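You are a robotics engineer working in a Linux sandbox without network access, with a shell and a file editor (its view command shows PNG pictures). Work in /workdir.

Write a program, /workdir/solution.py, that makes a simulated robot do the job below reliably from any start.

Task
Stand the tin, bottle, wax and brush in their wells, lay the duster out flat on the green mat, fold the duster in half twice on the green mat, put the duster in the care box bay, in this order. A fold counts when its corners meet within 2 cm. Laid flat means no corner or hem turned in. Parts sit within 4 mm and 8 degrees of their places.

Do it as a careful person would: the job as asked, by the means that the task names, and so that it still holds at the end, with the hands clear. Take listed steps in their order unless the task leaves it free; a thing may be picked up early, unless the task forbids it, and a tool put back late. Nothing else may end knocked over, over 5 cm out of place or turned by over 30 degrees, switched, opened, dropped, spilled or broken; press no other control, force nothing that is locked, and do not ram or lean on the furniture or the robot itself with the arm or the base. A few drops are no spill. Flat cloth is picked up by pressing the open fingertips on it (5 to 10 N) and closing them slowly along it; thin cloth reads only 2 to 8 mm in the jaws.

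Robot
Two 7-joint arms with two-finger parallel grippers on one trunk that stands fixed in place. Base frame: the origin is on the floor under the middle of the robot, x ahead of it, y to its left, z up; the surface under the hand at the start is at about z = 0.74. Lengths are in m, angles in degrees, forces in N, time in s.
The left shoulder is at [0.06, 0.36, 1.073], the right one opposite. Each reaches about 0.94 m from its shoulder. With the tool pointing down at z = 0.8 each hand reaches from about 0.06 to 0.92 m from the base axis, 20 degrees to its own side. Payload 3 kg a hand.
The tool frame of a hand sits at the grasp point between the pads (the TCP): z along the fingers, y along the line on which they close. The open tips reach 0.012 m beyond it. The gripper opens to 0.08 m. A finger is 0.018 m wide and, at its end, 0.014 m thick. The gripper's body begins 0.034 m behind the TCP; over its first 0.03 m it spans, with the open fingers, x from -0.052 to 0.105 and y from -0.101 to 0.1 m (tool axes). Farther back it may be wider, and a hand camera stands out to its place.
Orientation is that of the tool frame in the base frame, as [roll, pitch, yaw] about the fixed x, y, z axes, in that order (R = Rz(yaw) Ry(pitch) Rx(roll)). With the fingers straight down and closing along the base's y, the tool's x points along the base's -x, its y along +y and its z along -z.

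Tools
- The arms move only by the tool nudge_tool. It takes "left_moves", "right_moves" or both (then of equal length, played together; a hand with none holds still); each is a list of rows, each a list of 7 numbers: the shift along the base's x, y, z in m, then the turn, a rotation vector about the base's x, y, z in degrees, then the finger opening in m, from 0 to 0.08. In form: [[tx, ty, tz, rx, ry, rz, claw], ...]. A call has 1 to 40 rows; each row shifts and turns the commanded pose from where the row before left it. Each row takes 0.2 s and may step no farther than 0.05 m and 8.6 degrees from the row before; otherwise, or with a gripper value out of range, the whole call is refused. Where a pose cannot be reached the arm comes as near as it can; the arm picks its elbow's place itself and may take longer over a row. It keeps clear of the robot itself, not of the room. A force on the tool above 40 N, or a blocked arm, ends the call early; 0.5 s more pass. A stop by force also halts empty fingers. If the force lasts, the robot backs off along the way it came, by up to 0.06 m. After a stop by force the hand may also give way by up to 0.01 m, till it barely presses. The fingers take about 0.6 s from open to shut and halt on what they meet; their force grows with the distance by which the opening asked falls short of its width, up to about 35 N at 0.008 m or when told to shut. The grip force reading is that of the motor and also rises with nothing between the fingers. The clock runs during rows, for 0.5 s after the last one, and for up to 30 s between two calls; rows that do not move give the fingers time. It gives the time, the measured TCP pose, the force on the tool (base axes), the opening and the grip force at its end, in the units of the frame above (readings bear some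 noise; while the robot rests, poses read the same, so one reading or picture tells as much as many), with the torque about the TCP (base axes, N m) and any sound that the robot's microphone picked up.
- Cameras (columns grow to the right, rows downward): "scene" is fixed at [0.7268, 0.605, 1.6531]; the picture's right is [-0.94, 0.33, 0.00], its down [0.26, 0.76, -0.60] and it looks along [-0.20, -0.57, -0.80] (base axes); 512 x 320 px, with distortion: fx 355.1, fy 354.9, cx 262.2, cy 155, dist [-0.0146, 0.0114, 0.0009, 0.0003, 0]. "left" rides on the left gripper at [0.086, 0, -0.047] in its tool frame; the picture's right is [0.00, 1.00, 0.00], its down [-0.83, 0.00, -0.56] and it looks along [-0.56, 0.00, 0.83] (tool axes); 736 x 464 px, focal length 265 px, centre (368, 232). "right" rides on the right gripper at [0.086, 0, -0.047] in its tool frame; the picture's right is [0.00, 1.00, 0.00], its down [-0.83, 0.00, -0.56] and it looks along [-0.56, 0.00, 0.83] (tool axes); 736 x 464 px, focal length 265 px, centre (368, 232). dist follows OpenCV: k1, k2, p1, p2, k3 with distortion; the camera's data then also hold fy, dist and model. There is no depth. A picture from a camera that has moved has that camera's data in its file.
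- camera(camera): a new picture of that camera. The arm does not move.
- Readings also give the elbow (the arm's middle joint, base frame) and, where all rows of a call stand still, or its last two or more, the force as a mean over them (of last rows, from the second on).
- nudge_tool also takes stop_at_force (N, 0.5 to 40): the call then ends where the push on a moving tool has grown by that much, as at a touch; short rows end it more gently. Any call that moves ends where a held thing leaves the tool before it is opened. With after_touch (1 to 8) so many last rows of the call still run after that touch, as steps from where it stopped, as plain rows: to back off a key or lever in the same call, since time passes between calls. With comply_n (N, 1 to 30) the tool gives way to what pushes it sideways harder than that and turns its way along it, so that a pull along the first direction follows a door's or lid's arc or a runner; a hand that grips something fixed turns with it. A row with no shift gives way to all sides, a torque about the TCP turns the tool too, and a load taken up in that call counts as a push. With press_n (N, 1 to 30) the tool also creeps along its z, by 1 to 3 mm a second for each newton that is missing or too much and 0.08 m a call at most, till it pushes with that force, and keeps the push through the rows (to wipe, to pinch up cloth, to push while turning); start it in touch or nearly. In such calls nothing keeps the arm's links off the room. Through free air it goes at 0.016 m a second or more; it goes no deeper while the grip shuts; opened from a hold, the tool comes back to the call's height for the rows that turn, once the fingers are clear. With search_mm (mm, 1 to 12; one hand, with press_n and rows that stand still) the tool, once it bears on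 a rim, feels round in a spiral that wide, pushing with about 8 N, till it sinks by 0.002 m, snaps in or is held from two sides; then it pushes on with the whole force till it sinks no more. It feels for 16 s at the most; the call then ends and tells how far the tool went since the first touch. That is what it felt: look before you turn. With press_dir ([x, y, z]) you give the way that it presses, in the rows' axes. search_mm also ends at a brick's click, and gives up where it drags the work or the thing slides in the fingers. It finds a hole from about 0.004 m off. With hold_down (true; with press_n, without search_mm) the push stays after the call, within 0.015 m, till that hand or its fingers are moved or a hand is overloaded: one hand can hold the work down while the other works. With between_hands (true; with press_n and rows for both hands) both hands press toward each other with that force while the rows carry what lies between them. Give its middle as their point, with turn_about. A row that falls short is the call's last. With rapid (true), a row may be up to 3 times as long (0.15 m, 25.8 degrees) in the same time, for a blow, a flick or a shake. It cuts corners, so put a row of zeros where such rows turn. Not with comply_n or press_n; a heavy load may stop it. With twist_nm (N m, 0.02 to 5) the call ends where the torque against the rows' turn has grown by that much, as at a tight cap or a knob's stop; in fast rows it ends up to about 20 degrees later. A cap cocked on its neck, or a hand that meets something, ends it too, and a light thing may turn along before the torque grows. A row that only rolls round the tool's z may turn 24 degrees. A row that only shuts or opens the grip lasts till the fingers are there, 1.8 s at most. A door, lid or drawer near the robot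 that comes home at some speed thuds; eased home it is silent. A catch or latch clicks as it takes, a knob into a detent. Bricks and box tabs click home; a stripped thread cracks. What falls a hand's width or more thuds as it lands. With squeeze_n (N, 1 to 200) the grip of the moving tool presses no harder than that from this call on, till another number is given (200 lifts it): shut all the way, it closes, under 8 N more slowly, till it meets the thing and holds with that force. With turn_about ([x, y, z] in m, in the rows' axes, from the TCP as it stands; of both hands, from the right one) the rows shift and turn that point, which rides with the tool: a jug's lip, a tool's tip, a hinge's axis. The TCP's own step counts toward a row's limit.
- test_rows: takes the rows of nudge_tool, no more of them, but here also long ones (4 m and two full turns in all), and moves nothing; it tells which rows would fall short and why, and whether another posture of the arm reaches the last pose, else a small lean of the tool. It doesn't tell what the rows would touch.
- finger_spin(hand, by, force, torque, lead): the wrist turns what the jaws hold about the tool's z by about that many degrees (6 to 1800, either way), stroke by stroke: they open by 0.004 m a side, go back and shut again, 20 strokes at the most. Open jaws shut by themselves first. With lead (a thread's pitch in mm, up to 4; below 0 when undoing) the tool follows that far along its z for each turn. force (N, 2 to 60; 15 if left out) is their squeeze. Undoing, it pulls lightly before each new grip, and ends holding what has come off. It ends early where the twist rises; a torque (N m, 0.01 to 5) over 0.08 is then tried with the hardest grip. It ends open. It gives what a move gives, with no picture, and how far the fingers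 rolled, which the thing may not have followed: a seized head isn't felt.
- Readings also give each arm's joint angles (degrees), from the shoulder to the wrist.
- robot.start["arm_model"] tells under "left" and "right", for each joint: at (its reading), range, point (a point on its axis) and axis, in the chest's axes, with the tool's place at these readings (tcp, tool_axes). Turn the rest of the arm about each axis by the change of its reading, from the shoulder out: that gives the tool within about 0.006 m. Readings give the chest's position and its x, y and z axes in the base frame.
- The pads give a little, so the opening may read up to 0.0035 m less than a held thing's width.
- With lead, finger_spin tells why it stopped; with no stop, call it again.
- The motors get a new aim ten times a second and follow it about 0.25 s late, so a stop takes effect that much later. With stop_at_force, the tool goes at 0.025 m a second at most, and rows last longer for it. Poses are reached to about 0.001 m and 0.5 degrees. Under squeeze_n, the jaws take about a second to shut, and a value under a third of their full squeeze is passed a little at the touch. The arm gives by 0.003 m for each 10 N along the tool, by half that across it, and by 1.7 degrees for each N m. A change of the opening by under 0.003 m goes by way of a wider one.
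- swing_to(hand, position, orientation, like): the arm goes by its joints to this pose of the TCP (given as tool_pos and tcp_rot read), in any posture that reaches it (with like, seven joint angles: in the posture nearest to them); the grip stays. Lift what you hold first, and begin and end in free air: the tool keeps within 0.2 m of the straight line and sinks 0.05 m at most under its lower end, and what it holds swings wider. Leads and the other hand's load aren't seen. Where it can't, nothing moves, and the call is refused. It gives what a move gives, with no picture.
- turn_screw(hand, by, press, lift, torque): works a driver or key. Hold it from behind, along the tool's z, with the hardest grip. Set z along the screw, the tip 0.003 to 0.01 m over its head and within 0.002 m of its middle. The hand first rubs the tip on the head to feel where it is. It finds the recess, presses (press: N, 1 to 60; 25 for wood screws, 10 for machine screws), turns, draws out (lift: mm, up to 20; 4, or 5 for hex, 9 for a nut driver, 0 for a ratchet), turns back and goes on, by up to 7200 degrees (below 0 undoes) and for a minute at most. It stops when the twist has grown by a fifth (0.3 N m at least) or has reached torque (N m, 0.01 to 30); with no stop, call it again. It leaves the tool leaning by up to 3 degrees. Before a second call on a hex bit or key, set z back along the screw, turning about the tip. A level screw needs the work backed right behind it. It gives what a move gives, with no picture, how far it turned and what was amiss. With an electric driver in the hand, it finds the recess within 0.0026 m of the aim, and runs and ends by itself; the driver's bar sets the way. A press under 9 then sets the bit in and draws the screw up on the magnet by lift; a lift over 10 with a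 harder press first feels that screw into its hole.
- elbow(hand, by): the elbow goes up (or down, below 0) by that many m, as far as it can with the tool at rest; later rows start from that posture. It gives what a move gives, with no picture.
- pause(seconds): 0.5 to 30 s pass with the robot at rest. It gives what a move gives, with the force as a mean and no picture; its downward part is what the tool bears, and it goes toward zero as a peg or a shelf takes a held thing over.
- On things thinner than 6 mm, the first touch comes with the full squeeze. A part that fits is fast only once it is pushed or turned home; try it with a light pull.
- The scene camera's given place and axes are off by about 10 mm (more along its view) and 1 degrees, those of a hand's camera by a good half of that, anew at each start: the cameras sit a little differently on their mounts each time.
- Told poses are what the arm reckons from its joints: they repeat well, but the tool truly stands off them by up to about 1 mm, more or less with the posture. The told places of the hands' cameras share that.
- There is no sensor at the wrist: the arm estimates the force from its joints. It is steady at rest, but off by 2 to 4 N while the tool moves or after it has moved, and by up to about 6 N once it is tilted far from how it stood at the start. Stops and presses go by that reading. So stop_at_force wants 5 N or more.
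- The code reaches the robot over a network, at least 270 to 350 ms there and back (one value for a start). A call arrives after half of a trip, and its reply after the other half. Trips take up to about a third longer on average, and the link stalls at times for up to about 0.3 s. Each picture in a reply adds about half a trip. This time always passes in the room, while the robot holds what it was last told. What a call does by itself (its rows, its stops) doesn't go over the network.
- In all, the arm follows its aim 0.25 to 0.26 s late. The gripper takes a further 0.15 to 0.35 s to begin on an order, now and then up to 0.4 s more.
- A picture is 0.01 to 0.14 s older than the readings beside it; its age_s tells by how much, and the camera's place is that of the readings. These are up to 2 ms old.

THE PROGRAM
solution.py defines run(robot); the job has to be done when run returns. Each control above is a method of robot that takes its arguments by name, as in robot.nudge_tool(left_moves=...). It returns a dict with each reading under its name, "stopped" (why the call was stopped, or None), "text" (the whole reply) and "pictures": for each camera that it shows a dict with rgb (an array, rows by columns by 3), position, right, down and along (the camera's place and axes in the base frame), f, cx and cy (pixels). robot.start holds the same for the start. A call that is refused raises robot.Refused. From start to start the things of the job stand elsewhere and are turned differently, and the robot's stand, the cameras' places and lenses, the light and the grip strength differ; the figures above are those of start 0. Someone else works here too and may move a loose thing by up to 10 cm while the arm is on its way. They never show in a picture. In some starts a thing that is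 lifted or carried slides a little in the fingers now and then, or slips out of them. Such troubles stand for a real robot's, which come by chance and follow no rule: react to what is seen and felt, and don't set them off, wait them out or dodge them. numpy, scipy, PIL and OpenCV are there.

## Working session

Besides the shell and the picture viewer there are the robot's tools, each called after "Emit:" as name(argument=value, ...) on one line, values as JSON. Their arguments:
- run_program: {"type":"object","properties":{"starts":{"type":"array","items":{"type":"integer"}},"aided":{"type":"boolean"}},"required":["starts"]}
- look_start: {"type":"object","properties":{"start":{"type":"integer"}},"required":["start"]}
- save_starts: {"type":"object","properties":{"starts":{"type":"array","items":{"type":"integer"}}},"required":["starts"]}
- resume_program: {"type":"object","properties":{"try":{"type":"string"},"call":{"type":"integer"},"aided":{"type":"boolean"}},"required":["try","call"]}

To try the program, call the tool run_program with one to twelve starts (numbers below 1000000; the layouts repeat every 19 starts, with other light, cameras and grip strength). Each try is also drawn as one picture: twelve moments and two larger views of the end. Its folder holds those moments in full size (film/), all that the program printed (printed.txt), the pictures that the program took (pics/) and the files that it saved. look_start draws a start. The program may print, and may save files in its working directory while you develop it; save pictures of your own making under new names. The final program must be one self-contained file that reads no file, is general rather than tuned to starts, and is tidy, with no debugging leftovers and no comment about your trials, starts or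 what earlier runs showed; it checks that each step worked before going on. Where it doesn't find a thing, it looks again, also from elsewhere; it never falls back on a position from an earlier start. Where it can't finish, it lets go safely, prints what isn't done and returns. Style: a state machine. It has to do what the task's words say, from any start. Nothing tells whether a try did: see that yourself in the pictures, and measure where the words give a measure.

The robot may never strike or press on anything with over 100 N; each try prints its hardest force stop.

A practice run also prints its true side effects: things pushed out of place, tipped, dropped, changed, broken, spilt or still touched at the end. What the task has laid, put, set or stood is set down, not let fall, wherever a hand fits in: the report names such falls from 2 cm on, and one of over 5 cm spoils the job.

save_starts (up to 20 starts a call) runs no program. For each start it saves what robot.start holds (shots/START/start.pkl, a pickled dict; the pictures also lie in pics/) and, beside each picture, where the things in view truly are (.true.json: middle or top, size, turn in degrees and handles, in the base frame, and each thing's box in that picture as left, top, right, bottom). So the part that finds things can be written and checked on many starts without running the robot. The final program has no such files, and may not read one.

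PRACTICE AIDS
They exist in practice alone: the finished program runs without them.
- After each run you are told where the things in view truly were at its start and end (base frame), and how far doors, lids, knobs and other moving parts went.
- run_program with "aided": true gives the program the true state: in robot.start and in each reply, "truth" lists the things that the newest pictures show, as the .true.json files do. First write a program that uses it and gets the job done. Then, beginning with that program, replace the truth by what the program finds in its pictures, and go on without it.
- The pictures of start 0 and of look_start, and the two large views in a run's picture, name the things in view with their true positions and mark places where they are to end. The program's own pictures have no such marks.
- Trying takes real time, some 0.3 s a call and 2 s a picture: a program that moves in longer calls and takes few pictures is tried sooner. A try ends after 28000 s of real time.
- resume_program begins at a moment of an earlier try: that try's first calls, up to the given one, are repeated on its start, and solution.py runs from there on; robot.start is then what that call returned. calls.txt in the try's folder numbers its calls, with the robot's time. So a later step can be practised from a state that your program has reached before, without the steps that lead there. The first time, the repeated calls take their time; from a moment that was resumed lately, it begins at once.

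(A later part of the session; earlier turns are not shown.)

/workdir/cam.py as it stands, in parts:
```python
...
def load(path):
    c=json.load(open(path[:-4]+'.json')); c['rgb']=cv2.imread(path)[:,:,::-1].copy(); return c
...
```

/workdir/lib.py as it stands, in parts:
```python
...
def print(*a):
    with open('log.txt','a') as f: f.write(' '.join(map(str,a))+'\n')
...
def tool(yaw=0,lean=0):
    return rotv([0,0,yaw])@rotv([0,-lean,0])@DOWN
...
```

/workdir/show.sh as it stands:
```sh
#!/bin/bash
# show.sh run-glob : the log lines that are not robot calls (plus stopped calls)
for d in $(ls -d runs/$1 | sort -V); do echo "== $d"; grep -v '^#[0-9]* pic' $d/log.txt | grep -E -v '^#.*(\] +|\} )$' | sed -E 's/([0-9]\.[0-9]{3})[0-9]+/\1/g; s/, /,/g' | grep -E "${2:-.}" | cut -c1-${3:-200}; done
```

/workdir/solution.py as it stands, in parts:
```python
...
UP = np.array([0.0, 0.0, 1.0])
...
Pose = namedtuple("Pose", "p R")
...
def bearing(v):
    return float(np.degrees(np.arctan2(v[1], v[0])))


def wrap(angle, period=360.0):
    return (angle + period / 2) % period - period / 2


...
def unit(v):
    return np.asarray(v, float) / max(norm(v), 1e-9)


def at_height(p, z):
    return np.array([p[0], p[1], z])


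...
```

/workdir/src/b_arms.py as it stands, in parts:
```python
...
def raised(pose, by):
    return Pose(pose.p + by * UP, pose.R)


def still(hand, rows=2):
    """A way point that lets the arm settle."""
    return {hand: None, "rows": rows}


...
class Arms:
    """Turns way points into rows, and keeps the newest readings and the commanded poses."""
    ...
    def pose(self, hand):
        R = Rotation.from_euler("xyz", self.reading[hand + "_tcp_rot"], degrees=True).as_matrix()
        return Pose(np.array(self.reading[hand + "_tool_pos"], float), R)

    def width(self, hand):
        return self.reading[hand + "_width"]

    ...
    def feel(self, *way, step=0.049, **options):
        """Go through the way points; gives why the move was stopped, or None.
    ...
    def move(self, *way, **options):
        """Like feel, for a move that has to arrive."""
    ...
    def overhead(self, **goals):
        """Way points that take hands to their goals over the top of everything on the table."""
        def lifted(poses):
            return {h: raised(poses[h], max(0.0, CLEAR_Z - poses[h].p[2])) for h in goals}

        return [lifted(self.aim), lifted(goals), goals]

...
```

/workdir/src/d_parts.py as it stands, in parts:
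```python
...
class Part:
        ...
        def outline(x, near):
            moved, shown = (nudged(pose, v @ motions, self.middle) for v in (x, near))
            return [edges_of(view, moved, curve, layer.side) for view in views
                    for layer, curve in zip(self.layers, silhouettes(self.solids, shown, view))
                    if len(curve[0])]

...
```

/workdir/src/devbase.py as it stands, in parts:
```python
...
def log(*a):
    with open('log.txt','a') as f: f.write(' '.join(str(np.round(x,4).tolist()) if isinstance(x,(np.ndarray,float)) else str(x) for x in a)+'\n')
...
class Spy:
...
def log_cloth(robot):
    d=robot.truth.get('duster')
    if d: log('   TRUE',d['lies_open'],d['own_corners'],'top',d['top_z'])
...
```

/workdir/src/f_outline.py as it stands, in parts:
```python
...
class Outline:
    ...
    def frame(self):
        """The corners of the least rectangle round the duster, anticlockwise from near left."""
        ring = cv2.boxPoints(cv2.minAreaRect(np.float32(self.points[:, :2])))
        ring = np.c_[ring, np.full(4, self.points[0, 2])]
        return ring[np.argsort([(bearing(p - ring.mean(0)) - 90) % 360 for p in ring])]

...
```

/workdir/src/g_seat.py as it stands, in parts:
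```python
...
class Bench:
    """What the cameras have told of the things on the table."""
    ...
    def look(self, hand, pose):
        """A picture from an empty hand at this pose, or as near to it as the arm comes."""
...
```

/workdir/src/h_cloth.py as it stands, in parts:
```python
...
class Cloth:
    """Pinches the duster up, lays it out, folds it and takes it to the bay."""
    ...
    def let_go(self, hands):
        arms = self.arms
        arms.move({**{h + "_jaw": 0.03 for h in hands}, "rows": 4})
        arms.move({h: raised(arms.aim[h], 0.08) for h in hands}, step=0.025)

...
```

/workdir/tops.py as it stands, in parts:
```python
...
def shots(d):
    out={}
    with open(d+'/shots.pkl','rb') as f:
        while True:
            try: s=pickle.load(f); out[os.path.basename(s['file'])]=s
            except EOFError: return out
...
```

```bash
cd /workdir; ./show.sh '011_start8' . 240 | tail -n 30; grep -n -B6 'SETBACK' runs/011_start8/log.txt | cut -c1-260 | head -50
```

```text
ACT corner
shift right [6.678,7.649,0.0] 2.313
pinched [0.002]
   TRUE 0.18 [[0.532,-0.082,0.741],[0.51,-0.201,0.741],[0.632,-0.244,0.743],[0.489,-0.168,0.754]] top 0.806
outline 0.389 True [([0.475,-0.428],85,[0.05,0.24],4),([0.519,-0.403],111,[0.11,0.05],1),([0.563,-0.097],81,[0.04,0.06],3),([0.394,-0.148],91,[0.04,0.11],2),([0.362,-0.215],91,[0.24,0.05],4)]
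   TRUE 0.41 [[0.518,-0.404,0.745],[0.471,-0.132,0.744],[0.56,-0.099,0.744],[0.364,-0.217,0.743]] top 0.771
ACT hem
SETBACK the left arm fell short
outline 0.388 True [([0.475,-0.427],86,[0.05,0.24],5),([0.52,-0.403],111,[0.11,0.05],1),([0.563,-0.097],82,[0.04,0.06],3),([0.394,-0.148],91,[0.04,0.1],2),([0.362,-0.214],91,[0.24,0.05],4)]
   TRUE 0.41 [[0.518,-0.404,0.745],[0.471,-0.132,0.744],[0.56,-0.099,0.744],[0.364,-0.217,0.743]] top 0.771
ACT hem
SETBACK the left arm fell short
outline 0.388 True [([0.475,-0.427],85,[0.05,0.24],4),([0.519,-0.403],111,[0.11,0.05],1),([0.563,-0.097],82,[0.04,0.06],3),([0.394,-0.147],91,[0.04,0.1],2),([0.362,-0.214],91,[0.24,0.05],4)]
   TRUE 0.41 [[0.518,-0.404,0.745],[0.471,-0.132,0.744],[0.56,-0.099,0.744],[0.364,-0.217,0.743]] top 0.771
ACT corner
shift right [-1.217,-3.078,0.0] 1.974
pinched [0.003]
   TRUE 0.4 [[0.518,-0.403,0.745],[0.471,-0.133,0.744],[0.567,-0.109,0.753],[0.364,-0.217,0.743]] top 0.77
outline 0.340 True [([0.512,-0.457],73,[0.05,0.07],11),([0.545,-0.374],102,[0.04,0.03],4),([0.494,-0.069],60,[0.05,0.13],3),([0.388,-0.199],105,[0.05,0.05],2)]
   TRUE 0.36 [[0.497,-0.068,0.751],[0.52,-0.254,0.741],[0.536,-0.409,0.744],[0.386,-0.201,0.741]] top 0.769
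ACT corner
shift right [5.567,-4.733,0.0] 2.053
pinched [0.003]
   TRUE 0.35 [[0.49,-0.086,0.741],[0.523,-0.253,0.741],[0.533,-0.397,0.743],[0.375,-0.196,0.741]] top 0.768
outline 0.452 True [([0.356,-0.21],91,[0.22,0.08],4),([0.498,-0.433],44,[0.28,0.06],0),([0.448,-0.035],92,[0.07,0.11],4),([0.401,-0.09],128,[0.08,0.07],0)]
   TRUE 0.47 [[0.487,-0.417,0.762],[0.435,-0.15,0.752],[0.444,-0.036,0.745],[0.358,-0.212,0.743]] top 0.762
ACT hem
SETBACK the left arm fell short
outline 0.452 True [([0.499,-0.433],35,[0.28,0.02],0),([0.448,-0.035],91,[0.07,0.11],3),([0.401,-0.089],128,[0.08,0.07],0),([0.356,-0.21],91,[0.22,0.08],4)]
   TRUE 0.47 [[0.487,-0.417,0.762],[0.435,-0.15,0.752],[0.444,-0.036,0.745],[0.358,-0.212,0.743]] top 0.762
38-#23 pic 032_right.png
39-outline 0.3891 True [([0.475, -0.428], 85, [0.05, 0.24], 4), ([0.519, -0.403], 111, [0.11, 0.05], 1), ([0.563, -0.097], 81, [0.04, 0.06], 3), ([0.394, -0.148], 91, [0.04, 0.11], 2), ([0.362, -0.215], 91, [0.24, 0.05], 4)]
40-   TRUE 0.41 [[0.518, -0.404, 0.745], [0.471, -0.132, 0.744], [0.56, -0.099, 0.744], [0.364, -0.217, 0.743]] top 0.771
41-ACT hem
42-#24 t=78.7 r=149 left [0.3794, -0.2216, 0.8761] rot [179.8, 0.1, 119.4] F [-0.5, -2.3, 1.0] w 0.08 q [41, 36, 22, 100, -18, 47, 12]  
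43-#24 t=78.7 r=149 right [0.4832, -0.4043, 0.862] rot [179.8, -0.2, -60.2] F [0.4, -2.1, 0.3] w 0.08 q [-5, 4, -1, 152, 0, 25, -125]  
44:SETBACK the left arm fell short
--
49-#28 pic 040_right.png
50-outline 0.3883 True [([0.475, -0.427], 86, [0.05, 0.24], 5), ([0.52, -0.403], 111, [0.11, 0.05], 1), ([0.563, -0.097], 82, [0.04, 0.06], 3), ([0.394, -0.148], 91, [0.04, 0.1], 2), ([0.362, -0.214], 91, [0.24, 0.05], 4)]
51-   TRUE 0.41 [[0.518, -0.404, 0.745], [0.471, -0.132, 0.744], [0.56, -0.099, 0.744], [0.364, -0.217, 0.743]] top 0.771
52-ACT hem
53-#29 t=95.2 r=167 left [0.3797, -0.2189, 0.9012] rot [-179.9, -0.2, 119.0] F [-0.8, -3.3, -1.0] w 0.08 q [25, 39, 42, 100, -31, 54, 19]  
54-#29 t=95.2 r=167 right [0.4806, -0.4027, 0.9003] rot [-180.0, -0.1, -60.8] F [0.7, -1.2, 0.7] w 0.08 q [-6, -3, 0, 152, 0, 31, -125]  
55:SETBACK the left arm fell short
--
90-#52 pic 073_right.png
91-outline 0.4524 True [([0.356, -0.21], 91, [0.22, 0.08], 4), ([0.498, -0.433], 44, [0.28, 0.06], 0), ([0.448, -0.035], 92, [0.07, 0.11], 4), ([0.401, -0.09], 128, [0.08, 0.07], 0)]
92-   TRUE 0.47 [[0.487, -0.417, 0.762], [0.435, -0.15, 0.752], [0.444, -0.036, 0.745], [0.358, -0.212, 0.743]] top 0.762
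93-ACT hem
94-#53 t=180.1 r=384 left [0.376, -0.175, 0.9056] rot [180.0, 0.0, 122.0] F [-1.3, -1.3, 1.9] w 0.08 q [17, 34, 46, 110, -32, 50, 21]  
95-#53 t=180.1 r=384 right [0.4709, -0.3766, 0.8967] rot [179.9, -0.1, -58.8] F [-1.1, -1.0, 2.0] w 0.08 q [-46, -6, 46, 154, 8, 31, -129]  
96:SETBACK the left arm fell short
```

```bash
cd /workdir; cat build.py; cat dv.py t_out.py mont.py; ls runs/011_start9 runs/011_start9/pics | head -40; python3 mont.py runs/011_start9 3 0.7 81,83,92,95
```

```text
import sys
open('/workdir/solution.py','w').write(''.join(open(f'/workdir/src/{n}.py').read() for n in sys.argv[1:]))
# dev helpers: exec the source modules, load saved pictures
import json,glob,pickle,os,sys,cv2,numpy as np
def use(*names,g=None):
    g=g if g is not None else sys._getframe(1).f_globals
    for n in names: exec(compile(open(f'/workdir/src/{n}.py').read(),f'/workdir/src/{n}.py','exec'),g)
def pic(path):
    c=json.load(open(path[:-4]+'.json')); c['rgb']=cv2.imread(path)[:,:,::-1].copy(); return c
def files(d): return [x for x in sorted(glob.glob(d+'/pics/*.png')) if 'scene' not in x]
def sheet(ims,cols,path='v/m.png'):
    ims=list(ims); h=max(i.shape[0] for i in ims); w=max(i.shape[1] for i in ims)
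    ims=[cv2.copyMakeBorder(i,0,h-i.shape[0],0,w-i.shape[1],0) for i in ims]
    while len(ims)%cols: ims.append(np.zeros_like(ims[0]))
    cv2.imwrite(path,np.vstack([np.hstack(ims[i:i+cols]) for i in range(0,len(ims),cols)])[:,:,::-1])
def load_run(d,g):
    """calibrated views of a run: dict file number -> (view, following log lines)"""
    import re
    fs=files(d); jaw={'left':0.08,'right':0.08}; info={}; cur=None
    for l in open(d+'/log.txt'):
        m=re.match(r'#\d+ t=\S+ r=\S+ (\w+) .* w (\S+) q',l)
        if m: jaw[m[1]]=float(m[2]); cur=None
        m=re.search(r'pic .*?(\d+_(\w+)\.png)',l)
        if m and m[2]!='scene': cur=m[1]; info[cur]=[jaw[m[2]],'']
        elif cur: info[cur][1]+=l
    cache=d+'/cal.pkl'
    S={h:[g['View'](pic(f),0.08) for f in fs if h in os.path.basename(f)][:3] for h in ('left','right')} if not os.path.exists(cache) else None
    if S:
        al=S['left']+S['right']; mat,box,E,q=g['calibrate'](S,g['find_mat'](al)[1],g['find_box'](al)[1])
        pickle.dump((tuple(mat),tuple(box),E,{h:S[h][2].cast for h in S}),open(cache,'wb'))
    mat,box,E,C=pickle.load(open(cache,'rb'))
    def view(name):
        h=name[4:-4] if name[3]=='_' else name[5:-4]
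        return g['View'](pic(d+'/pics/'+name),info[name][0],E[h],C[h])
    return g['Pose'](*mat),g['Pose'](*box),info,view
from dv import *
use('a_head','b_arms','c_view','d_bench','d_parts','e_plan','f_outline')
def draw(v,o):
    im=v.image.astype(np.uint8).copy()
    for u in v.project(o.points[::2]): cv2.circle(im,tuple(np.round(u).astype(int)),0,(255,255,0),-1)
    for c in o.corners():
        col=(255,0,0) if is_square(c) else (255,255,255); u=tuple(np.round(v.project(c.p)).astype(int))
        for a,r in zip(c.arms,c.runs):
            if is_square(c): cv2.line(im,u,tuple(np.round(v.project(c.p+a*r)).astype(int)),col,1,cv2.LINE_AA)
        cv2.circle(im,u,4,col,1); cv2.putText(im,f'{c.angle:.0f}/{c.blunt*1e3:.0f}',(u[0]+5,u[1]),0,0.4,col,1,cv2.LINE_AA)
    cv2.putText(im,f'{o.area/SQUARE**2:.2f}',(150,50),0,0.6,(255,255,0),1,cv2.LINE_AA); return im
if __name__=='__main__':
    fs=['007_start12/043','007_start13/044','007_start13/063','007_start18/043','007_start4/043','009_start0/009','010_start14/006','010_start10/006']
    ims=[]
    for f in fs:
        d,k=f.split('/'); v=View(pic(f'runs/{d}/pics/{k}_right.png'),0.08); o=Outline(v,v.eye.p); ims.append(draw(v,o)[20:400,130:610])
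        if k=='063': print([ (c.p.round(3),c.runs) for c in o.corners()],o.frame())
    sheet(ims,4)
import cv2,numpy as np,glob,sys,os
# usage: mont.py rundir cols scale [from to]
d=sys.argv[1]
if not os.path.isdir(d): d=sorted(glob.glob(f'runs/{d}_*'))[0] if d!='last' else sorted(glob.glob('runs/*'))[-1]
cols=int(sys.argv[2]); sc=float(sys.argv[3])
f=[x for x in sorted(glob.glob(d+'/pics/*.png')) if '000_' not in x]
if len(sys.argv)>4:
    sel=sys.argv[4]
    if ':' in sel:
        a,b=sel.split(':'); f=f[int(a) if a else None:int(b) if b else None]
    else: f=[x for x in f if int(os.path.basename(x).split('_')[0]) in map(int,sel.split(','))]
W,H=int(736*sc),int(464*sc)
ims=[]
for x in f:
    im=cv2.resize(cv2.imread(x),(W,H),interpolation=cv2.INTER_AREA); cv2.putText(im,os.path.basename(x)[:-4],(4,16),0,0.5,(0,0,255),1,cv2.LINE_AA); ims.append(im)
while len(ims)%cols: ims.append(np.zeros((H,W,3),np.uint8))
cv2.imwrite('v/m.png',np.vstack([np.hstack(ims[i:i+cols]) for i in range(0,len(ims),cols)])); print(d,len(f))
runs/011_start9:
cal.dev
calls.txt
film
film.png
log.txt
pics
printed.txt
shots.pkl
solution.py

runs/011_start9/pics:
000_left.json
000_left.png
000_right.json
000_right.png
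000_scene.json
000_scene.png
004_right.json
004_right.png
006_right.json
006_right.png
010_left.json
010_left.png
013_left.json
013_left.png
018_right.json
018_right.png
020_right.json
020_right.png
033_right.json
033_right.png
036_left.json
036_left.png
037_right.json
037_right.png
042_scene.json
042_scene.png
050_right.json
050_right.png
runs/011_start9 4
```

View /workdir/v/m.png

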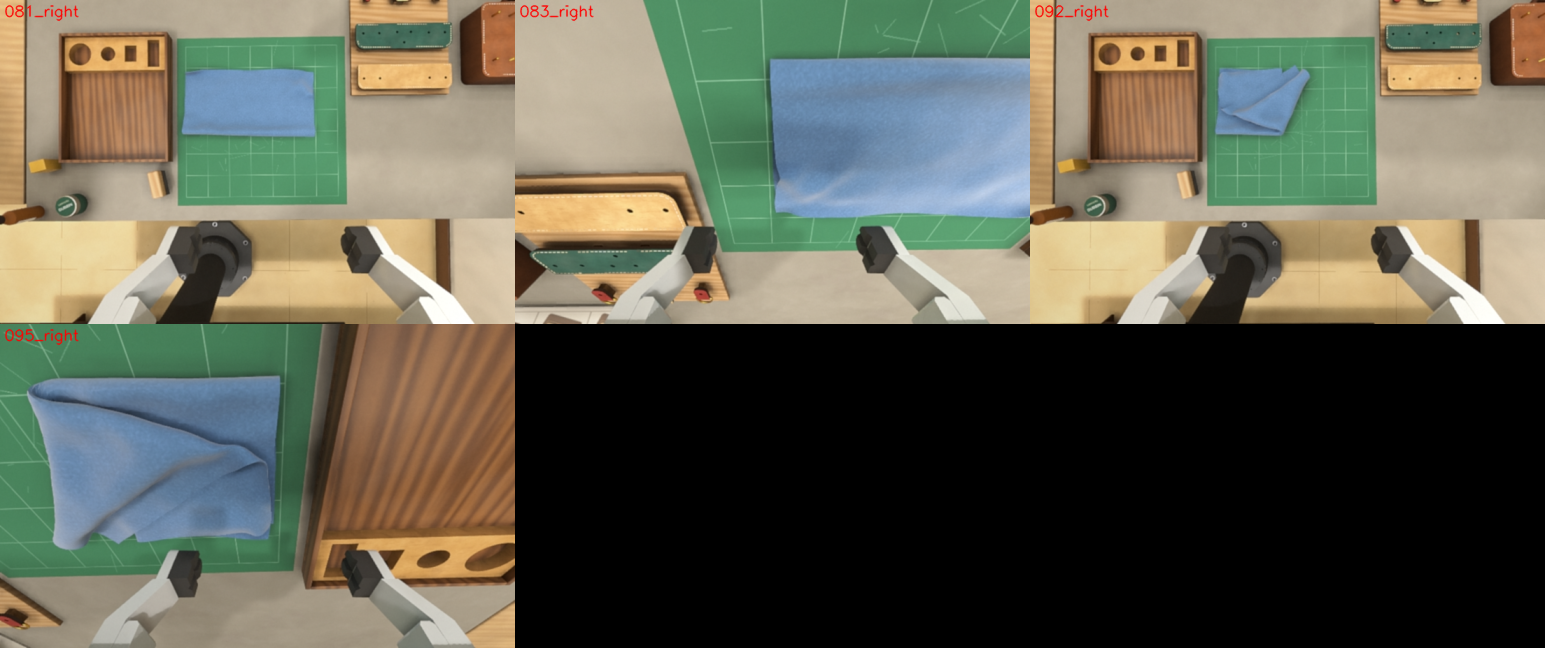

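```bash
cd /workdir; cat >> src/devbase.py <<'EOF'
def restore(robot,A,d):
    B=Bench(robot,A); B.errors,B.casts,mat,box=pickle.load(open(f'/workdir/runs/{d}/cal.dev','rb')); B.mat,B.box=Pose(*mat),Pose(*box); return B
def pop_variant():
    L=open('/workdir/queue.txt').read().strip().split('\n'); open('/workdir/queue.txt','w').write('\n'.join(L[1:])+'\n'); log('VARIANT',L[0]); print(L[0]); return eval('dict('+L[0]+')')
EOF
cat > src/exp5.py <<'EOF'


def vpinch(A,hand,p,R,jaw,press,rate=0.006,z=0.7575,pre=4):
    A.move(*A.overhead(**{hand:Pose(at_height(p,0.8),R)}),{hand+'_jaw':jaw},still(hand))
    A.move({hand:at_height(p,z)},step=0.02)
    jaws=np.arange(jaw-rate,-rate,-rate)
    A.move({hand:None,'rows':pre},*[{hand+'_jaw':j} for j in jaws],press_n=press,press_dir=[0,0,-1])
    log('pinched',A.width(hand)); log_cloth(A.robot)
def run(robot):
    robot=Spy(robot); A=Arms(robot); B=restore(robot,A,'011_start9'); C=Cloth(B); V=pop_variant()
    C.look()
    nl,nr,fr,fl=C.outline.frame(); s=V.get('s',0.5)
    right,left=nr+s*(fr-nr),nl+s*(fl-nl); out=unit(right-left)
    p=right-V['inset']*out; yaw=wrap(bearing(out)+90,180)+V.get('yaw',0)
    R=tool(yaw,V.get('lean',0),bearing(-out))
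    vpinch(A,'right',p,R,V['jaw'],V['press'],V.get('rate',0.006),V.get('z',0.7575))
    start=A.pose('right').p; end=left+V.get('end',0.03)*out; way=[]
    for s in np.linspace(0,1,9)[1:]:
        z=0.755+s*0.017+0.085*np.sin(np.pi*s); al=(s+(1-np.cos(np.pi*s))/2)/2
        way.append({'right':Pose(at_height(start+al*(end-start),z),tool(yaw,V.get('lean',0)*(1-s)-V.get('roll',0)*s,bearing(-out)))})
    A.move(*way[:3],step=0.025); log_cloth(robot); robot.camera(camera='scene'); robot.camera(camera='right')
    A.move(*way[3:],step=0.025); robot.camera(camera='right')
    C.let_go(['right']); robot.camera(camera='right'); C.look()
EOF
python3 build.py a_head b_arms c_view d_bench d_parts e_plan f_outline devbase g_seat h_cloth exp5
cat > queue.txt <<'EOF'
inset=0.03,jaw=0.04,press=8,end=0.045
inset=0.012,jaw=0.04,press=8,lean=10,z=0.761
inset=0.015,jaw=0.035,press=8,yaw=90
EOF
```

```text
(no output)
```

Emit:
resume_program(try="011_start9", call=60, aided=true)

```text
start 9: the program ran to its end; ended at 222 s after 15 calls; force stops 0; side effects: none; picture: runs/012_start9/film.png
truly, at the start (base frame, m): dubbin tin middle [0.49, 0.147, 0.754], turned -65.0 degrees; oil bottle middle [0.472, 0.238, 0.779], turned -149.0 degrees; wax block middle [0.578, 0.203, 0.757], turned 14.0 degrees; horsehair brush middle [0.536, -0.051, 0.757], turned -78.0 degrees; duster middle [0.676, -0.336, 0.756], its own corners [[0.683, -0.201, 0.745], [0.684, -0.308, 0.741], [0.772, -0.44, 0.741], [0.565, -0.34, 0.741]], 33% lying open; green mat top [0.678, -0.28, 0.74], turned -90.0 degrees; care box bay top [0.691, 0.045, 0.746], turned -90.0 degrees; order box lid flap middle [0.698, 0.387, 0.741], turned to 0.0 degrees (shut 90.0, open 0.0); wooden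 care box middle [0.728, 0.045, 0.753], turned -90.0 degrees; order box right lid wing middle [0.589, 0.488, 0.741], turned to 0.0 degrees (shut 90.0, open 0.0); order box lid middle [0.698, 0.491, 0.741], turned to 0.0 degrees (shut 90.0, open 0.0)
truly, at the end (base frame, m): dubbin tin middle [0.49, 0.147, 0.754], turned -65.0 degrees; oil bottle middle [0.472, 0.238, 0.779], turned -149.0 degrees; wax block middle [0.578, 0.203, 0.757], turned 14.0 degrees; horsehair brush middle [0.536, -0.051, 0.757], turned -78.0 degrees; duster middle [0.725, -0.208, 0.748], its own corners [[0.778, -0.114, 0.741], [0.813, -0.317, 0.741], [0.783, -0.124, 0.763], [0.787, -0.125, 0.756]], 33% lying open; green mat top [0.678, -0.28, 0.74], turned -90.0 degrees; care box bay top [0.691, 0.045, 0.746], turned -90.0 degrees; order box right back ear middle [0.58, 0.6, 0.741], turned to 0.0 degrees (shut 90.0, open 0.0); order box right lid wing middle [0.589, 0.488, 0.741], turned to 0.0 degrees (shut 90.0, open 0.0); order box right side middle [0.58, 0.711, 0.741], turned to 0.0 degrees (shut 90.0, open 0.0); order box back wall middle [0.698, 0.599, 0.741], turned to -0.0 degrees (shut 90.0, open 0.0); order box right front ear middle [0.58, 0.823, 0.741], turned to -0.0 degrees (shut 90.0, open 0.0); order box lid middle [0.698, 0.491, 0.741], turned to 0.0 degrees (shut 90.0, open 0.0); order box middle [0.698, 0.711, 0.741], turned 180.0 degrees
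truly, parts that move: order box lid flap turns from 90 (shut) to 0 (open) degrees: 0 at the start, 0 to 0 on the way, 0 at the end; order box right lid wing turns from 90 (shut) to 0 (open) degrees: 0 at the start, 0 to 0 on the way, 0 at the end; order box lid turns from 90 (shut) to 0 (open) degrees: 0 at the start, 0 to 0 on the way, 0 at the end; order box right back ear turns from 90 (shut) to 0 (open) degrees: 0 at the start, 0 to 0 on the way, 0 at the end; order box right side turns from 90 (shut) to 0 (open) degrees: 0 at the start, 0 to 0 on the way, 0 at the end; order box back wall turns from 90 (shut) to 0 (open) degrees: -0 at the start, -0 to -0 on the way, -0 at the end; order box right front ear turns from 90 (shut) to 0 (open) degrees: -0 at the start, -0 to -0 on the way, -0 at the end
inset=0.03,jaw=0.04,press=8,end=0.045
```

```bash
cd /workdir; cut -c1-220 runs/012_start9/log.txt; python3 mont.py runs/012_start9 3 0.7 -5:
```

```text
VARIANT inset=0.03,jaw=0.04,press=8,end=0.045
#1 t=185.8 r=2 right [0.5327, -0.28, 1.0728] rot [-179.9, -34.0, 0.2] F [-0.9, 1.2, -1.0] w 0.0795 q [8, -23, 1, 155, -17, 15, -156]  
#2 pic 084_right.png
outline 0.5087 True [([0.64, -0.403], 86, [0.15, 0.31], 3), ([0.789, -0.4], 97, [0.13, 0.15], 3), ([0.793, -0.106], 98, [0.14, 0.29], 2), ([0.648, -0.095], 83, [0.3, 0.14], 4)]
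   TRUE 0.51 [[0.783, -0.106, 0.742], [0.773, -0.399, 0.741], [0.787, -0.4, 0.745], [0.783, -0.111, 0.758]] top 0.758
#3 t=194.2 r=12 right [0.719, -0.3749, 0.8006] rot [-180.0, 0.1, 179.0] F [0.9, 0.8, 0.4] w 0.0397 q [5, 41, -6, 101, 7, 38, -4]  
#4 t=195.8 r=16 right [0.7193, -0.3753, 0.7578] rot [-180.0, 0.0, 179.0] F [1.0, 0.1, -0.4] w 0.0397 q [4, 46, -6, 99, 7, 35, -5]  
#5 t=204.7 r=54 right [0.7204, -0.3746, 0.7541] rot [-179.8, 0.2, 179.1] F [0.6, -0.2, 8.3] w 0.0049 q [4, 47, -6, 99, 7, 34, -5] {'press_n': 8, 'press_dir': [0, 0, -1]} 
pinched 0.0049
   TRUE 0.49 [[0.778, -0.114, 0.743], [0.771, -0.401, 0.741], [0.777, -0.407, 0.75], [0.781, -0.126, 0.758]] top 0.759
#6 t=206.8 r=65 right [0.7192, -0.2959, 0.836] rot [179.9, -0.2, 179.1] F [1.5, -0.9, -1.1] w 0.0023 q [11, 38, -6, 101, 6, 42, 3]  
   TRUE 0.43 [[0.778, -0.114, 0.743], [0.773, -0.404, 0.741], [0.774, -0.329, 0.82], [0.782, -0.126, 0.758]] top 0.836
#7 pic 091_scene.png
#8 pic 092_right.png
#9 t=210.7 r=84 right [0.7226, -0.1414, 0.7721] rot [-180.0, 0.3, 179.0] F [1.0, 0.5, 0.9] w 0.0023 q [22, 50, -4, 89, 4, 41, 17]  
#10 pic 094_right.png
#11 t=213.2 r=96 right [0.7226, -0.1417, 0.7722] rot [-180.0, 0.3, 179.0] F [1.2, 0.4, 1.1] w 0.0302 q [22, 50, -4, 89, 4, 41, 17]  
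#12 t=214.9 r=102 right [0.7221, -0.142, 0.8521] rot [-180.0, 0.3, 179.0] F [0.1, -0.3, -1.6] w 0.0302 q [22, 41, -4, 92, 4, 47, 17]  
#13 pic 097_right.png
#14 t=221.8 r=111 right [0.5342, -0.2795, 1.0724] rot [-179.9, -33.9, -0.2] F [0.7, 0.4, -0.2] w 0.0798 q [12, -22, -5, 154, -23, 16, -152]  
#15 pic 100_right.png
outline 0.3197 True [([0.777, -0.347], 98, [0.05, 0.17], 4), ([0.81, -0.312], 104, [0.07, 0.05], 2), ([0.796, -0.25], 107, [0.13, 0.02], 3), ([0.789, -0.104], 90, [0.1, 0.06], 9), ([0.645, -0.113], 86, [0.14, 0.1], 2)]
   TRUE 0.33 [[0.778, -0.114, 0.741], [0.813, -0.317, 0.741], [0.783, -0.124, 0.763], [0.787, -0.125, 0.756]] top 0.775
runs/012_start9 5
```

View /workdir/v/m.png

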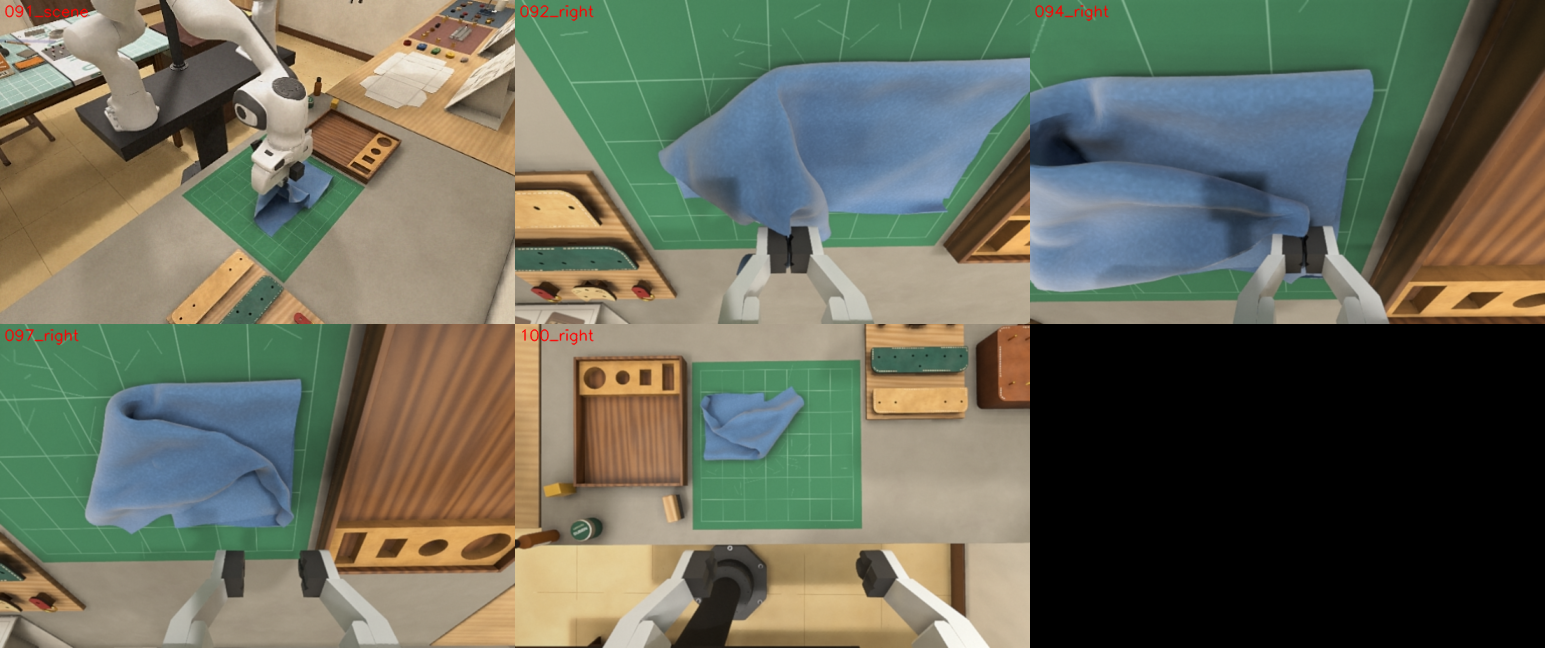

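```bash
cd /workdir; cat > src/exp5.py <<'EOF'


def vpinch(A,hand,p,R,jaw,press,rate=0.006,z=0.7565,pre=4):
    A.move({hand:Pose(at_height(p,0.79),R),hand+'_jaw':jaw},still(hand))
    A.move({hand:at_height(p,z)},step=0.02)
    jaws=np.arange(jaw-rate,-rate,-rate)
    A.move({hand:None,'rows':pre},*[{hand+'_jaw':j} for j in jaws],still(hand,3),press_n=press,press_dir=[0,0,-1])
    log('pinched',A.width(hand),A.pose(hand).p[2],A.reading[hand+'_ft_force'])
def run(robot):
    robot=Spy(robot); A=Arms(robot); B=restore(robot,A,'011_start9'); C=Cloth(B); VV=pop_variant()
    C.look(); h='right'
    nl,nr,fr,fl=C.outline.frame()
    A.move({h:Pose(at_height(nr,0.85),tool(0))})
    for V in VV['L']:
        log('VAR',V)
        s=V.get('s',0.5)
        right,left=nr+s*(fr-nr),nl+s*(fl-nl); out=unit(right-left)
        p=right-V['inset']*out; yaw=wrap(bearing(out)+90,180)+V.get('yaw',0)
        R=tool(yaw,V.get('lean',0),bearing(-out))
        vpinch(A,h,p,R,V['jaw'],V['press'],V.get('rate',0.006),V.get('z',0.7565))
        low=A.aim[h]
        A.move({h:low.p+0.04*UP-0.01*out},still(h),step=0.02); log('LIFTED',A.width(h)); robot.camera(camera=h); log_cloth(robot)
        A.move({h:low.p+0.001*UP},step=0.02)
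        A.move(*[{h+'_jaw':j} for j in np.arange(0.01,V['jaw']+0.005,0.01)],still(h,3),press_n=4,press_dir=[0,0,-1])
        A.move({h:raised(A.aim[h],0.035)})
    C.look()
EOF
python3 build.py a_head b_arms c_view d_bench d_parts e_plan f_outline devbase g_seat h_cloth exp5
cat > queue.txt <<'EOF'
L=[dict(inset=0.012,jaw=0.04,press=16),dict(inset=0.045,jaw=0.07,press=10),dict(inset=0.03,jaw=0.04,press=22),dict(inset=0.012,jaw=0.07,press=10),dict(inset=0.02,jaw=0.06,press=10,yaw=90)]
EOF
```

```text
(no output)
```

Emit:
resume_program(try="011_start9", call=60, aided=true)

```text
start 9: the program crashed; ended at 255 s after 23 calls; force stops 0; side effects: care cloth is still touched; picture: runs/013_start9/film.png
truly, at the start (base frame, m): dubbin tin middle [0.49, 0.147, 0.754], turned -65.0 degrees; oil bottle middle [0.472, 0.238, 0.779], turned -149.0 degrees; wax block middle [0.578, 0.203, 0.757], turned 14.0 degrees; horsehair brush middle [0.536, -0.051, 0.757], turned -78.0 degrees; duster middle [0.676, -0.336, 0.756], its own corners [[0.683, -0.201, 0.745], [0.684, -0.308, 0.741], [0.772, -0.44, 0.741], [0.565, -0.34, 0.741]], 33% lying open; green mat top [0.678, -0.28, 0.74], turned -90.0 degrees; care box bay top [0.691, 0.045, 0.746], turned -90.0 degrees; order box lid flap middle [0.698, 0.387, 0.741], turned to 0.0 degrees (shut 90.0, open 0.0); wooden care box middle [0.728, 0.045, 0.753], turned -90.0 degrees; order box right lid wing middle [0.589, 0.488, 0.741], turned to 0.0 degrees (shut 90.0, open 0.0); order box lid middle [0.698, 0.491, 0.741], turned to 0.0 degrees (shut 90.0, open 0.0)
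truly, at the end (base frame, m): dubbin tin middle [0.49, 0.147, 0.754], turned -65.0 degrees; oil bottle middle [0.472, 0.238, 0.779], turned -149.0 degrees; wax block middle [0.578, 0.203, 0.757], turned 14.0 degrees; horsehair brush middle [0.536, -0.051, 0.757], turned -78.0 degrees; duster middle [0.72, -0.281, 0.751], its own corners [[0.781, -0.138, 0.743], [0.755, -0.38, 0.773], [0.765, -0.417, 0.784], [0.785, -0.149, 0.758]], 43% lying open; green mat top [0.678, -0.28, 0.74], turned -90.0 degrees; care box bay top [0.691, 0.045, 0.746], turned -90.0 degrees; pocket panel middle [0.768, -0.595, 0.759], turned -90.0 degrees; flap panel middle [0.858, -0.595, 0.759], turned -90.0 degrees; panel rest middle [0.873, -0.595, 0.748], turned -90.0 degrees; ring tab middle [0.963, -0.517, 0.759], turned -90.0 degrees; order box right back ear middle [0.58, 0.6, 0.741], turned to 0.0 degrees (shut 90.0, open 0.0); order box right lid wing middle [0.589, 0.488, 0.741], turned to 0.0 degrees (shut 90.0, open 0.0); order box right side middle [0.58, 0.711, 0.741], turned to 0.0 degrees (shut 90.0, open 0.0); order box back wall middle [0.698, 0.599, 0.741], turned to -0.0 degrees (shut 90.0, open 0.0); order box right front ear middle [0.58, 0.823, 0.741], turned to -0.0 degrees (shut 90.0, open 0.0)
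truly, parts that move: order box lid flap turns from 90 (shut) to 0 (open) degrees: 0 at the start, 0 to 0 on the way, 0 at the end; order box right lid wing turns from 90 (shut) to 0 (open) degrees: 0 at the start, 0 to 0 on the way, 0 at the end; order box lid turns from 90 (shut) to 0 (open) degrees: 0 at the start, 0 to 0 on the way, 0 at the end; order box right back ear turns from 90 (shut) to 0 (open) degrees: 0 at the start, 0 to 0 on the way, 0 at the end; order box right side turns from 90 (shut) to 0 (open) degrees: 0 at the start, 0 to 0 on the way, 0 at the end; order box back wall turns from 90 (shut) to 0 (open) degrees: -0 at the start, -0 to -0 on the way, -0 at the end; order box right front ear turns from 90 (shut) to 0 (open) degrees: -0 at the start, -0 to -0 on the way, -0 at the end
L=[dict(inset=0.012,jaw=0.04,press=16),dict(inset=0.045,jaw=0.07,press=10),dict(inset=0.03,jaw=0.04,press=22),dict(inset=0.012,jaw=0.07,press=10),dict(inset=0.02,jaw=0.06,press=10,yaw=90)]
Traceback (most recent call last):
  File "solution.py", line 1604, in run
    A.move({h:low.p+0.04*UP-0.01*out},still(h),step=0.02); log('LIFTED',A.width(h)); robot.camera(camera=h); log_cloth(robot)
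    ~~~~~~^^^^^^^^^^^^^^^^^^^^^^^^^^^^^^^^^^^^^^^^^^^^^^^
  File "solution.py", line 225, in move
    raise Setback(f"the {hand} arm fell short")
<run_path>.Setback: the right arm fell short
```

```bash
cd /workdir; grep -E 'VAR|pinched|LIFT|TRUE' runs/013_start9/log.txt | cut -c1-220 ; python3 mont.py runs/013_start9 3 0.7 -6:
```

```text
VARIANT L=[dict(inset=0.012,jaw=0.04,press=16),dict(inset=0.045,jaw=0.07,press=10),dict(inset=0.03,jaw=0.04,press=22),dict(inset=0.012,jaw=0.07,press=10),dict(inset=0.02,jaw=0.06,press=10,yaw=90)]
   TRUE 0.51 [[0.783, -0.106, 0.742], [0.773, -0.399, 0.741], [0.787, -0.4, 0.745], [0.783, -0.111, 0.758]] top 0.758
VAR {'inset': 0.012, 'jaw': 0.04, 'press': 16}
pinched 0.0072 0.7534 [-1.2, 5.7, 15.8]
LIFTED 0.0023
   TRUE 0.5 [[0.782, -0.117, 0.742], [0.772, -0.411, 0.741], [0.789, -0.401, 0.77], [0.783, -0.122, 0.758]] top 0.786
VAR {'inset': 0.045, 'jaw': 0.07, 'press': 10}
pinched 0.0055 0.754 [-1.2, -2.9, 10.3]
LIFTED 0.0032
   TRUE 0.42 [[0.781, -0.138, 0.743], [0.769, -0.369, 0.745], [0.761, -0.399, 0.771], [0.784, -0.15, 0.758]] top 0.804
VAR {'inset': 0.03, 'jaw': 0.04, 'press': 22}
pinched 0.0067 0.7538 [-0.7, 2.8, 21.9]
runs/013_start9 4
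```

View /workdir/v/m.png

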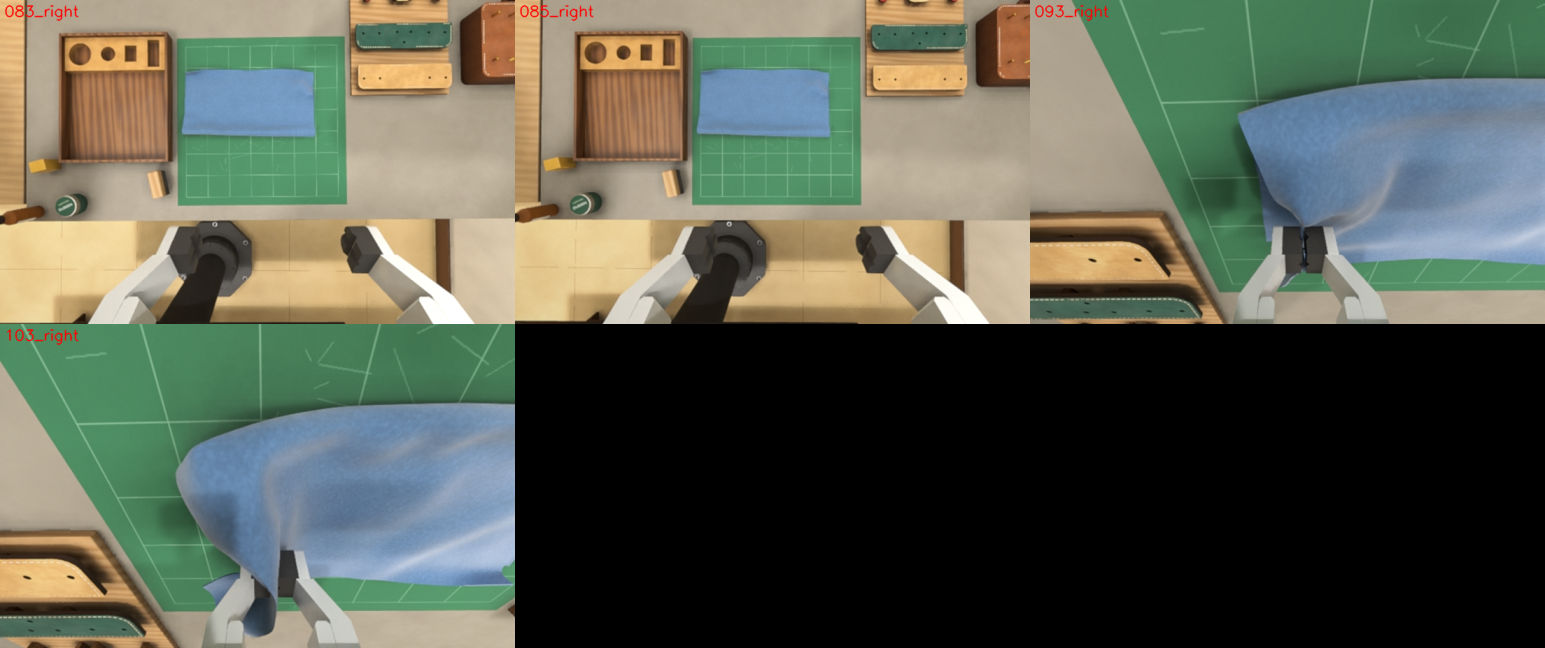

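```bash
cd /workdir; cut -c1-200 runs/013_start9/log.txt | tail -n 32; python3 -c "
import pickle
f=open('runs/013_start9/shots.pkl','rb'); s=pickle.load(f); print(s['truth']['duster'])"
```

```text
   TRUE 0.51 [[0.783, -0.106, 0.742], [0.773, -0.399, 0.741], [0.787, -0.4, 0.745], [0.783, -0.111, 0.758]] top 0.758
#3 t=192.0 r=10 right [0.6381, -0.4018, 0.8505] rot [-179.7, 0.1, -180.0] F [1.2, 0.0, -0.4] w 0.0795 q [3, 25, -7, 121, 5, 35, -7]  
VAR {'inset': 0.012, 'jaw': 0.04, 'press': 16}
#4 t=193.9 r=12 right [0.7167, -0.3912, 0.7896] rot [-179.9, 0.2, 179.3] F [0.1, -0.1, 0.6] w 0.0397 q [3, 42, -6, 101, 6, 37, -6]  
#5 t=195.3 r=16 right [0.7167, -0.3911, 0.7562] rot [-179.9, 0.2, 179.3] F [1.7, 0.5, -1.0] w 0.0397 q [2, 46, -5, 100, 7, 34, -6]  
#6 t=204.7 r=57 right [0.7196, -0.3893, 0.7534] rot [179.6, 0.6, 179.3] F [-1.2, 5.7, 15.8] w 0.0072 q [2, 47, -5, 99, 7, 34, -6] {'press_n': 16, 'press_dir': [0, 0, -1]} 
pinched 0.0072 0.7534 [-1.2, 5.7, 15.8]
#7 t=206.6 r=65 right [0.7167, -0.3818, 0.7837] rot [180.0, -0.2, 179.2] F [0.3, -0.5, -0.9] w 0.0023 q [3, 43, -6, 101, 6, 37, -5]  
LIFTED 0.0023
#8 pic 093_right.png
   TRUE 0.5 [[0.782, -0.117, 0.742], [0.772, -0.411, 0.741], [0.789, -0.401, 0.77], [0.783, -0.122, 0.758]] top 0.786
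#9 t=208.6 r=74 right [0.7197, -0.3889, 0.7548] rot [-180.0, 0.4, 179.2] F [0.4, 0.7, 0.4] w 0.0023 q [2, 46, -5, 99, 6, 34, -6]  
#10 t=220.6 r=118 right [0.7201, -0.3889, 0.7533] rot [179.9, 0.4, 179.3] F [-0.6, 0.3, 3.9] w 0.0403 q [2, 47, -5, 99, 7, 34, -6] {'press_n': 4, 'press_dir': [0, 0, -1]} 
#11 t=221.6 r=122 right [0.7194, -0.3893, 0.7855] rot [-180.0, 0.3, 179.2] F [0.1, 2.3, -1.2] w 0.0403 q [3, 43, -5, 101, 6, 37, -6]  
VAR {'inset': 0.045, 'jaw': 0.07, 'press': 10}
#12 t=223.2 r=123 right [0.7178, -0.3596, 0.7882] rot [-179.9, -0.3, 179.1] F [-0.9, 0.9, 1.2] w 0.0702 q [5, 42, -5, 101, 6, 38, -2]  
#13 t=224.5 r=127 right [0.7179, -0.3598, 0.7542] rot [-179.8, -0.4, 179.0] F [-1.0, 0.0, 1.4] w 0.0702 q [5, 46, -5, 99, 6, 35, -3]  
#14 t=236.2 r=177 right [0.7192, -0.361, 0.754] rot [-179.9, 0.0, 179.2] F [-1.2, -2.9, 10.3] w 0.0055 q [4, 47, -5, 99, 6, 35, -3] {'press_n': 10, 'press_dir': [0, 0, -1]} 
pinched 0.0055 0.754 [-1.2, -2.9, 10.3]
#15 t=238.2 r=186 right [0.7177, -0.3496, 0.7886] rot [-179.8, -0.3, 179.1] F [1.0, 0.3, -0.1] w 0.0032 q [6, 42, -5, 101, 5, 38, -2]  
LIFTED 0.0032
#16 pic 103_right.png
   TRUE 0.42 [[0.781, -0.138, 0.743], [0.769, -0.369, 0.745], [0.761, -0.399, 0.771], [0.784, -0.15, 0.758]] top 0.804
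#17 t=240.0 r=196 right [0.721, -0.3611, 0.7589] rot [-179.9, -0.2, 179.1] F [2.4, 0.2, 8.0] w 0.0032 q [4, 46, -5, 99, 6, 36, -3]  
#18 t=244.5 r=217 right [0.7192, -0.3607, 0.7536] rot [-180.0, -0.1, 179.1] F [-1.7, -1.3, 3.3] w 0.0699 q [4, 47, -5, 99, 6, 35, -3] {'press_n': 4, 'press_dir': [0, 0, -1]} 
#19 t=245.5 r=222 right [0.719, -0.361, 0.786] rot [-179.9, -0.1, 179.1] F [-0.8, -0.3, -1.5] w 0.0702 q [5, 43, -5, 100, 6, 37, -2]  
VAR {'inset': 0.03, 'jaw': 0.04, 'press': 22}
#20 t=247.0 r=224 right [0.718, -0.3742, 0.7885] rot [-180.0, -0.1, 179.1] F [0.8, 1.5, -2.0] w 0.0403 q [4, 42, -5, 101, 6, 37, -4]  
#21 t=248.4 r=228 right [0.7182, -0.3746, 0.7548] rot [-180.0, -0.1, 179.1] F [-0.5, -0.1, 1.0] w 0.0403 q [3, 46, -5, 99, 6, 35, -4]  
#22 t=252.9 r=249 right [0.7216, -0.3739, 0.7538] rot [-179.9, 0.1, 179.3] F [-0.7, 2.8, 21.9] w 0.0067 q [3, 47, -5, 98, 6, 35, -4] {'press_n': 22, 'press_dir': [0, 0, -1]} 
pinched 0.0067 0.7538 [-0.7, 2.8, 21.9]
#23 t=254.8 r=259 right [0.7177, -0.3647, 0.7806] rot [-179.9, 0.1, 179.3] F [-1.1, 1.7, 0.7] w 0.0038 q [4, 43, -5, 101, 5, 36, -3]  
{'name': 'duster', 'centre': [0.716, -0.253, 0.743], 'corners': [[0.787, -0.4, 0.745], [0.783, -0.106, 0.742], [0.649, -0.102, 0.741], [0.64, -0.401, 0.742]], 'top_z': 0.758, 'own_corners': [[0.783, -0.106, 0.742], [0.773, -0.399, 0.741], [0.787, -0.4, 0.745], [0.783, -0.111, 0.758]], 'lies_open': 0.51}
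```

```bash
cd /workdir; cat > src/exp5.py <<'EOF'


def vpinch(A,hand,p,R,jaw,press,rate=0.006,z=0.7545,pre=3):
    A.move(*A.overhead(**{hand:Pose(at_height(p,0.79),R)}),{hand+'_jaw':jaw},still(hand))
    A.move({hand:at_height(p,z)},step=0.02)
    jaws=np.arange(jaw-rate,-rate,-rate)
    A.move({hand:None,'rows':pre},*[{hand+'_jaw':j} for j in jaws],still(hand,2),press_n=press,press_dir=[0,0,-1])
    log('pinched',A.width(hand),A.pose(hand).p[2]); log_cloth(A.robot)
def run(robot):
    robot=Spy(robot); A=Arms(robot); B=restore(robot,A,'011_start9'); C=Cloth(B); V=pop_variant(); h='right'
    C.look()
    nl,nr,fr,fl=C.outline.frame(); s=V.get('s',0.5)
    right,left=nr+s*(fr-nr),nl+s*(fl-nl); out=unit(right-left)
    p=right-V['inset']*out; yaw=wrap(bearing(out)+90,180)+V.get('yaw',0)
    R=tool(yaw,V.get('lean',0),bearing(-out))
    vpinch(A,'right',p,R,V['jaw'],V['press'],V.get('rate',0.006),V.get('z',0.7545))
    start=A.pose('right').p; end=left+V.get('end',0.03)*out; way=[]
    for s in np.linspace(0,1,9)[1:]:
        z=0.757+s*0.017+0.085*np.sin(np.pi*s); al=(s+(1-np.cos(np.pi*s))/2)/2
        way.append({'right':Pose(at_height(start+al*(end-start),z),tool(yaw,V.get('lean',0)*(1-s)-V.get('roll',0)*s,bearing(-out)))})
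    A.feel(*way[:3],step=0.025); log('LIFTED',A.width(h)); robot.camera(camera='right'); log_cloth(robot)
    if robot.truth['duster']['own_corners'][1][2]<0.75 and robot.truth['duster']['own_corners'][1][1]<-0.39: print('left behind'); return
    A.feel(*way[3:],step=0.025); robot.camera(camera='right'); log_cloth(robot)
    A.feel({h+'_jaw':0.025,'rows':4}); robot.camera(camera='right'); log_cloth(robot)
    A.feel({h:at_height(A.aim[h].p,0.764)},{h:at_height(A.aim[h].p-0.045*out,0.764)},step=0.015)
    A.feel({h:raised(A.aim[h],0.08)},step=0.03); robot.camera(camera='right'); C.look()
EOF
python3 build.py a_head b_arms c_view d_bench d_parts e_plan f_outline devbase g_seat h_cloth exp5
cat > queue.txt <<'EOF'
inset=0.038,jaw=0.04,press=8,end=0.05
inset=0.012,jaw=0.04,press=8,lean=2.5,z=0.755
inset=0.014,jaw=0.04,press=8,yaw=90
EOF
```

```text
(no output)
```

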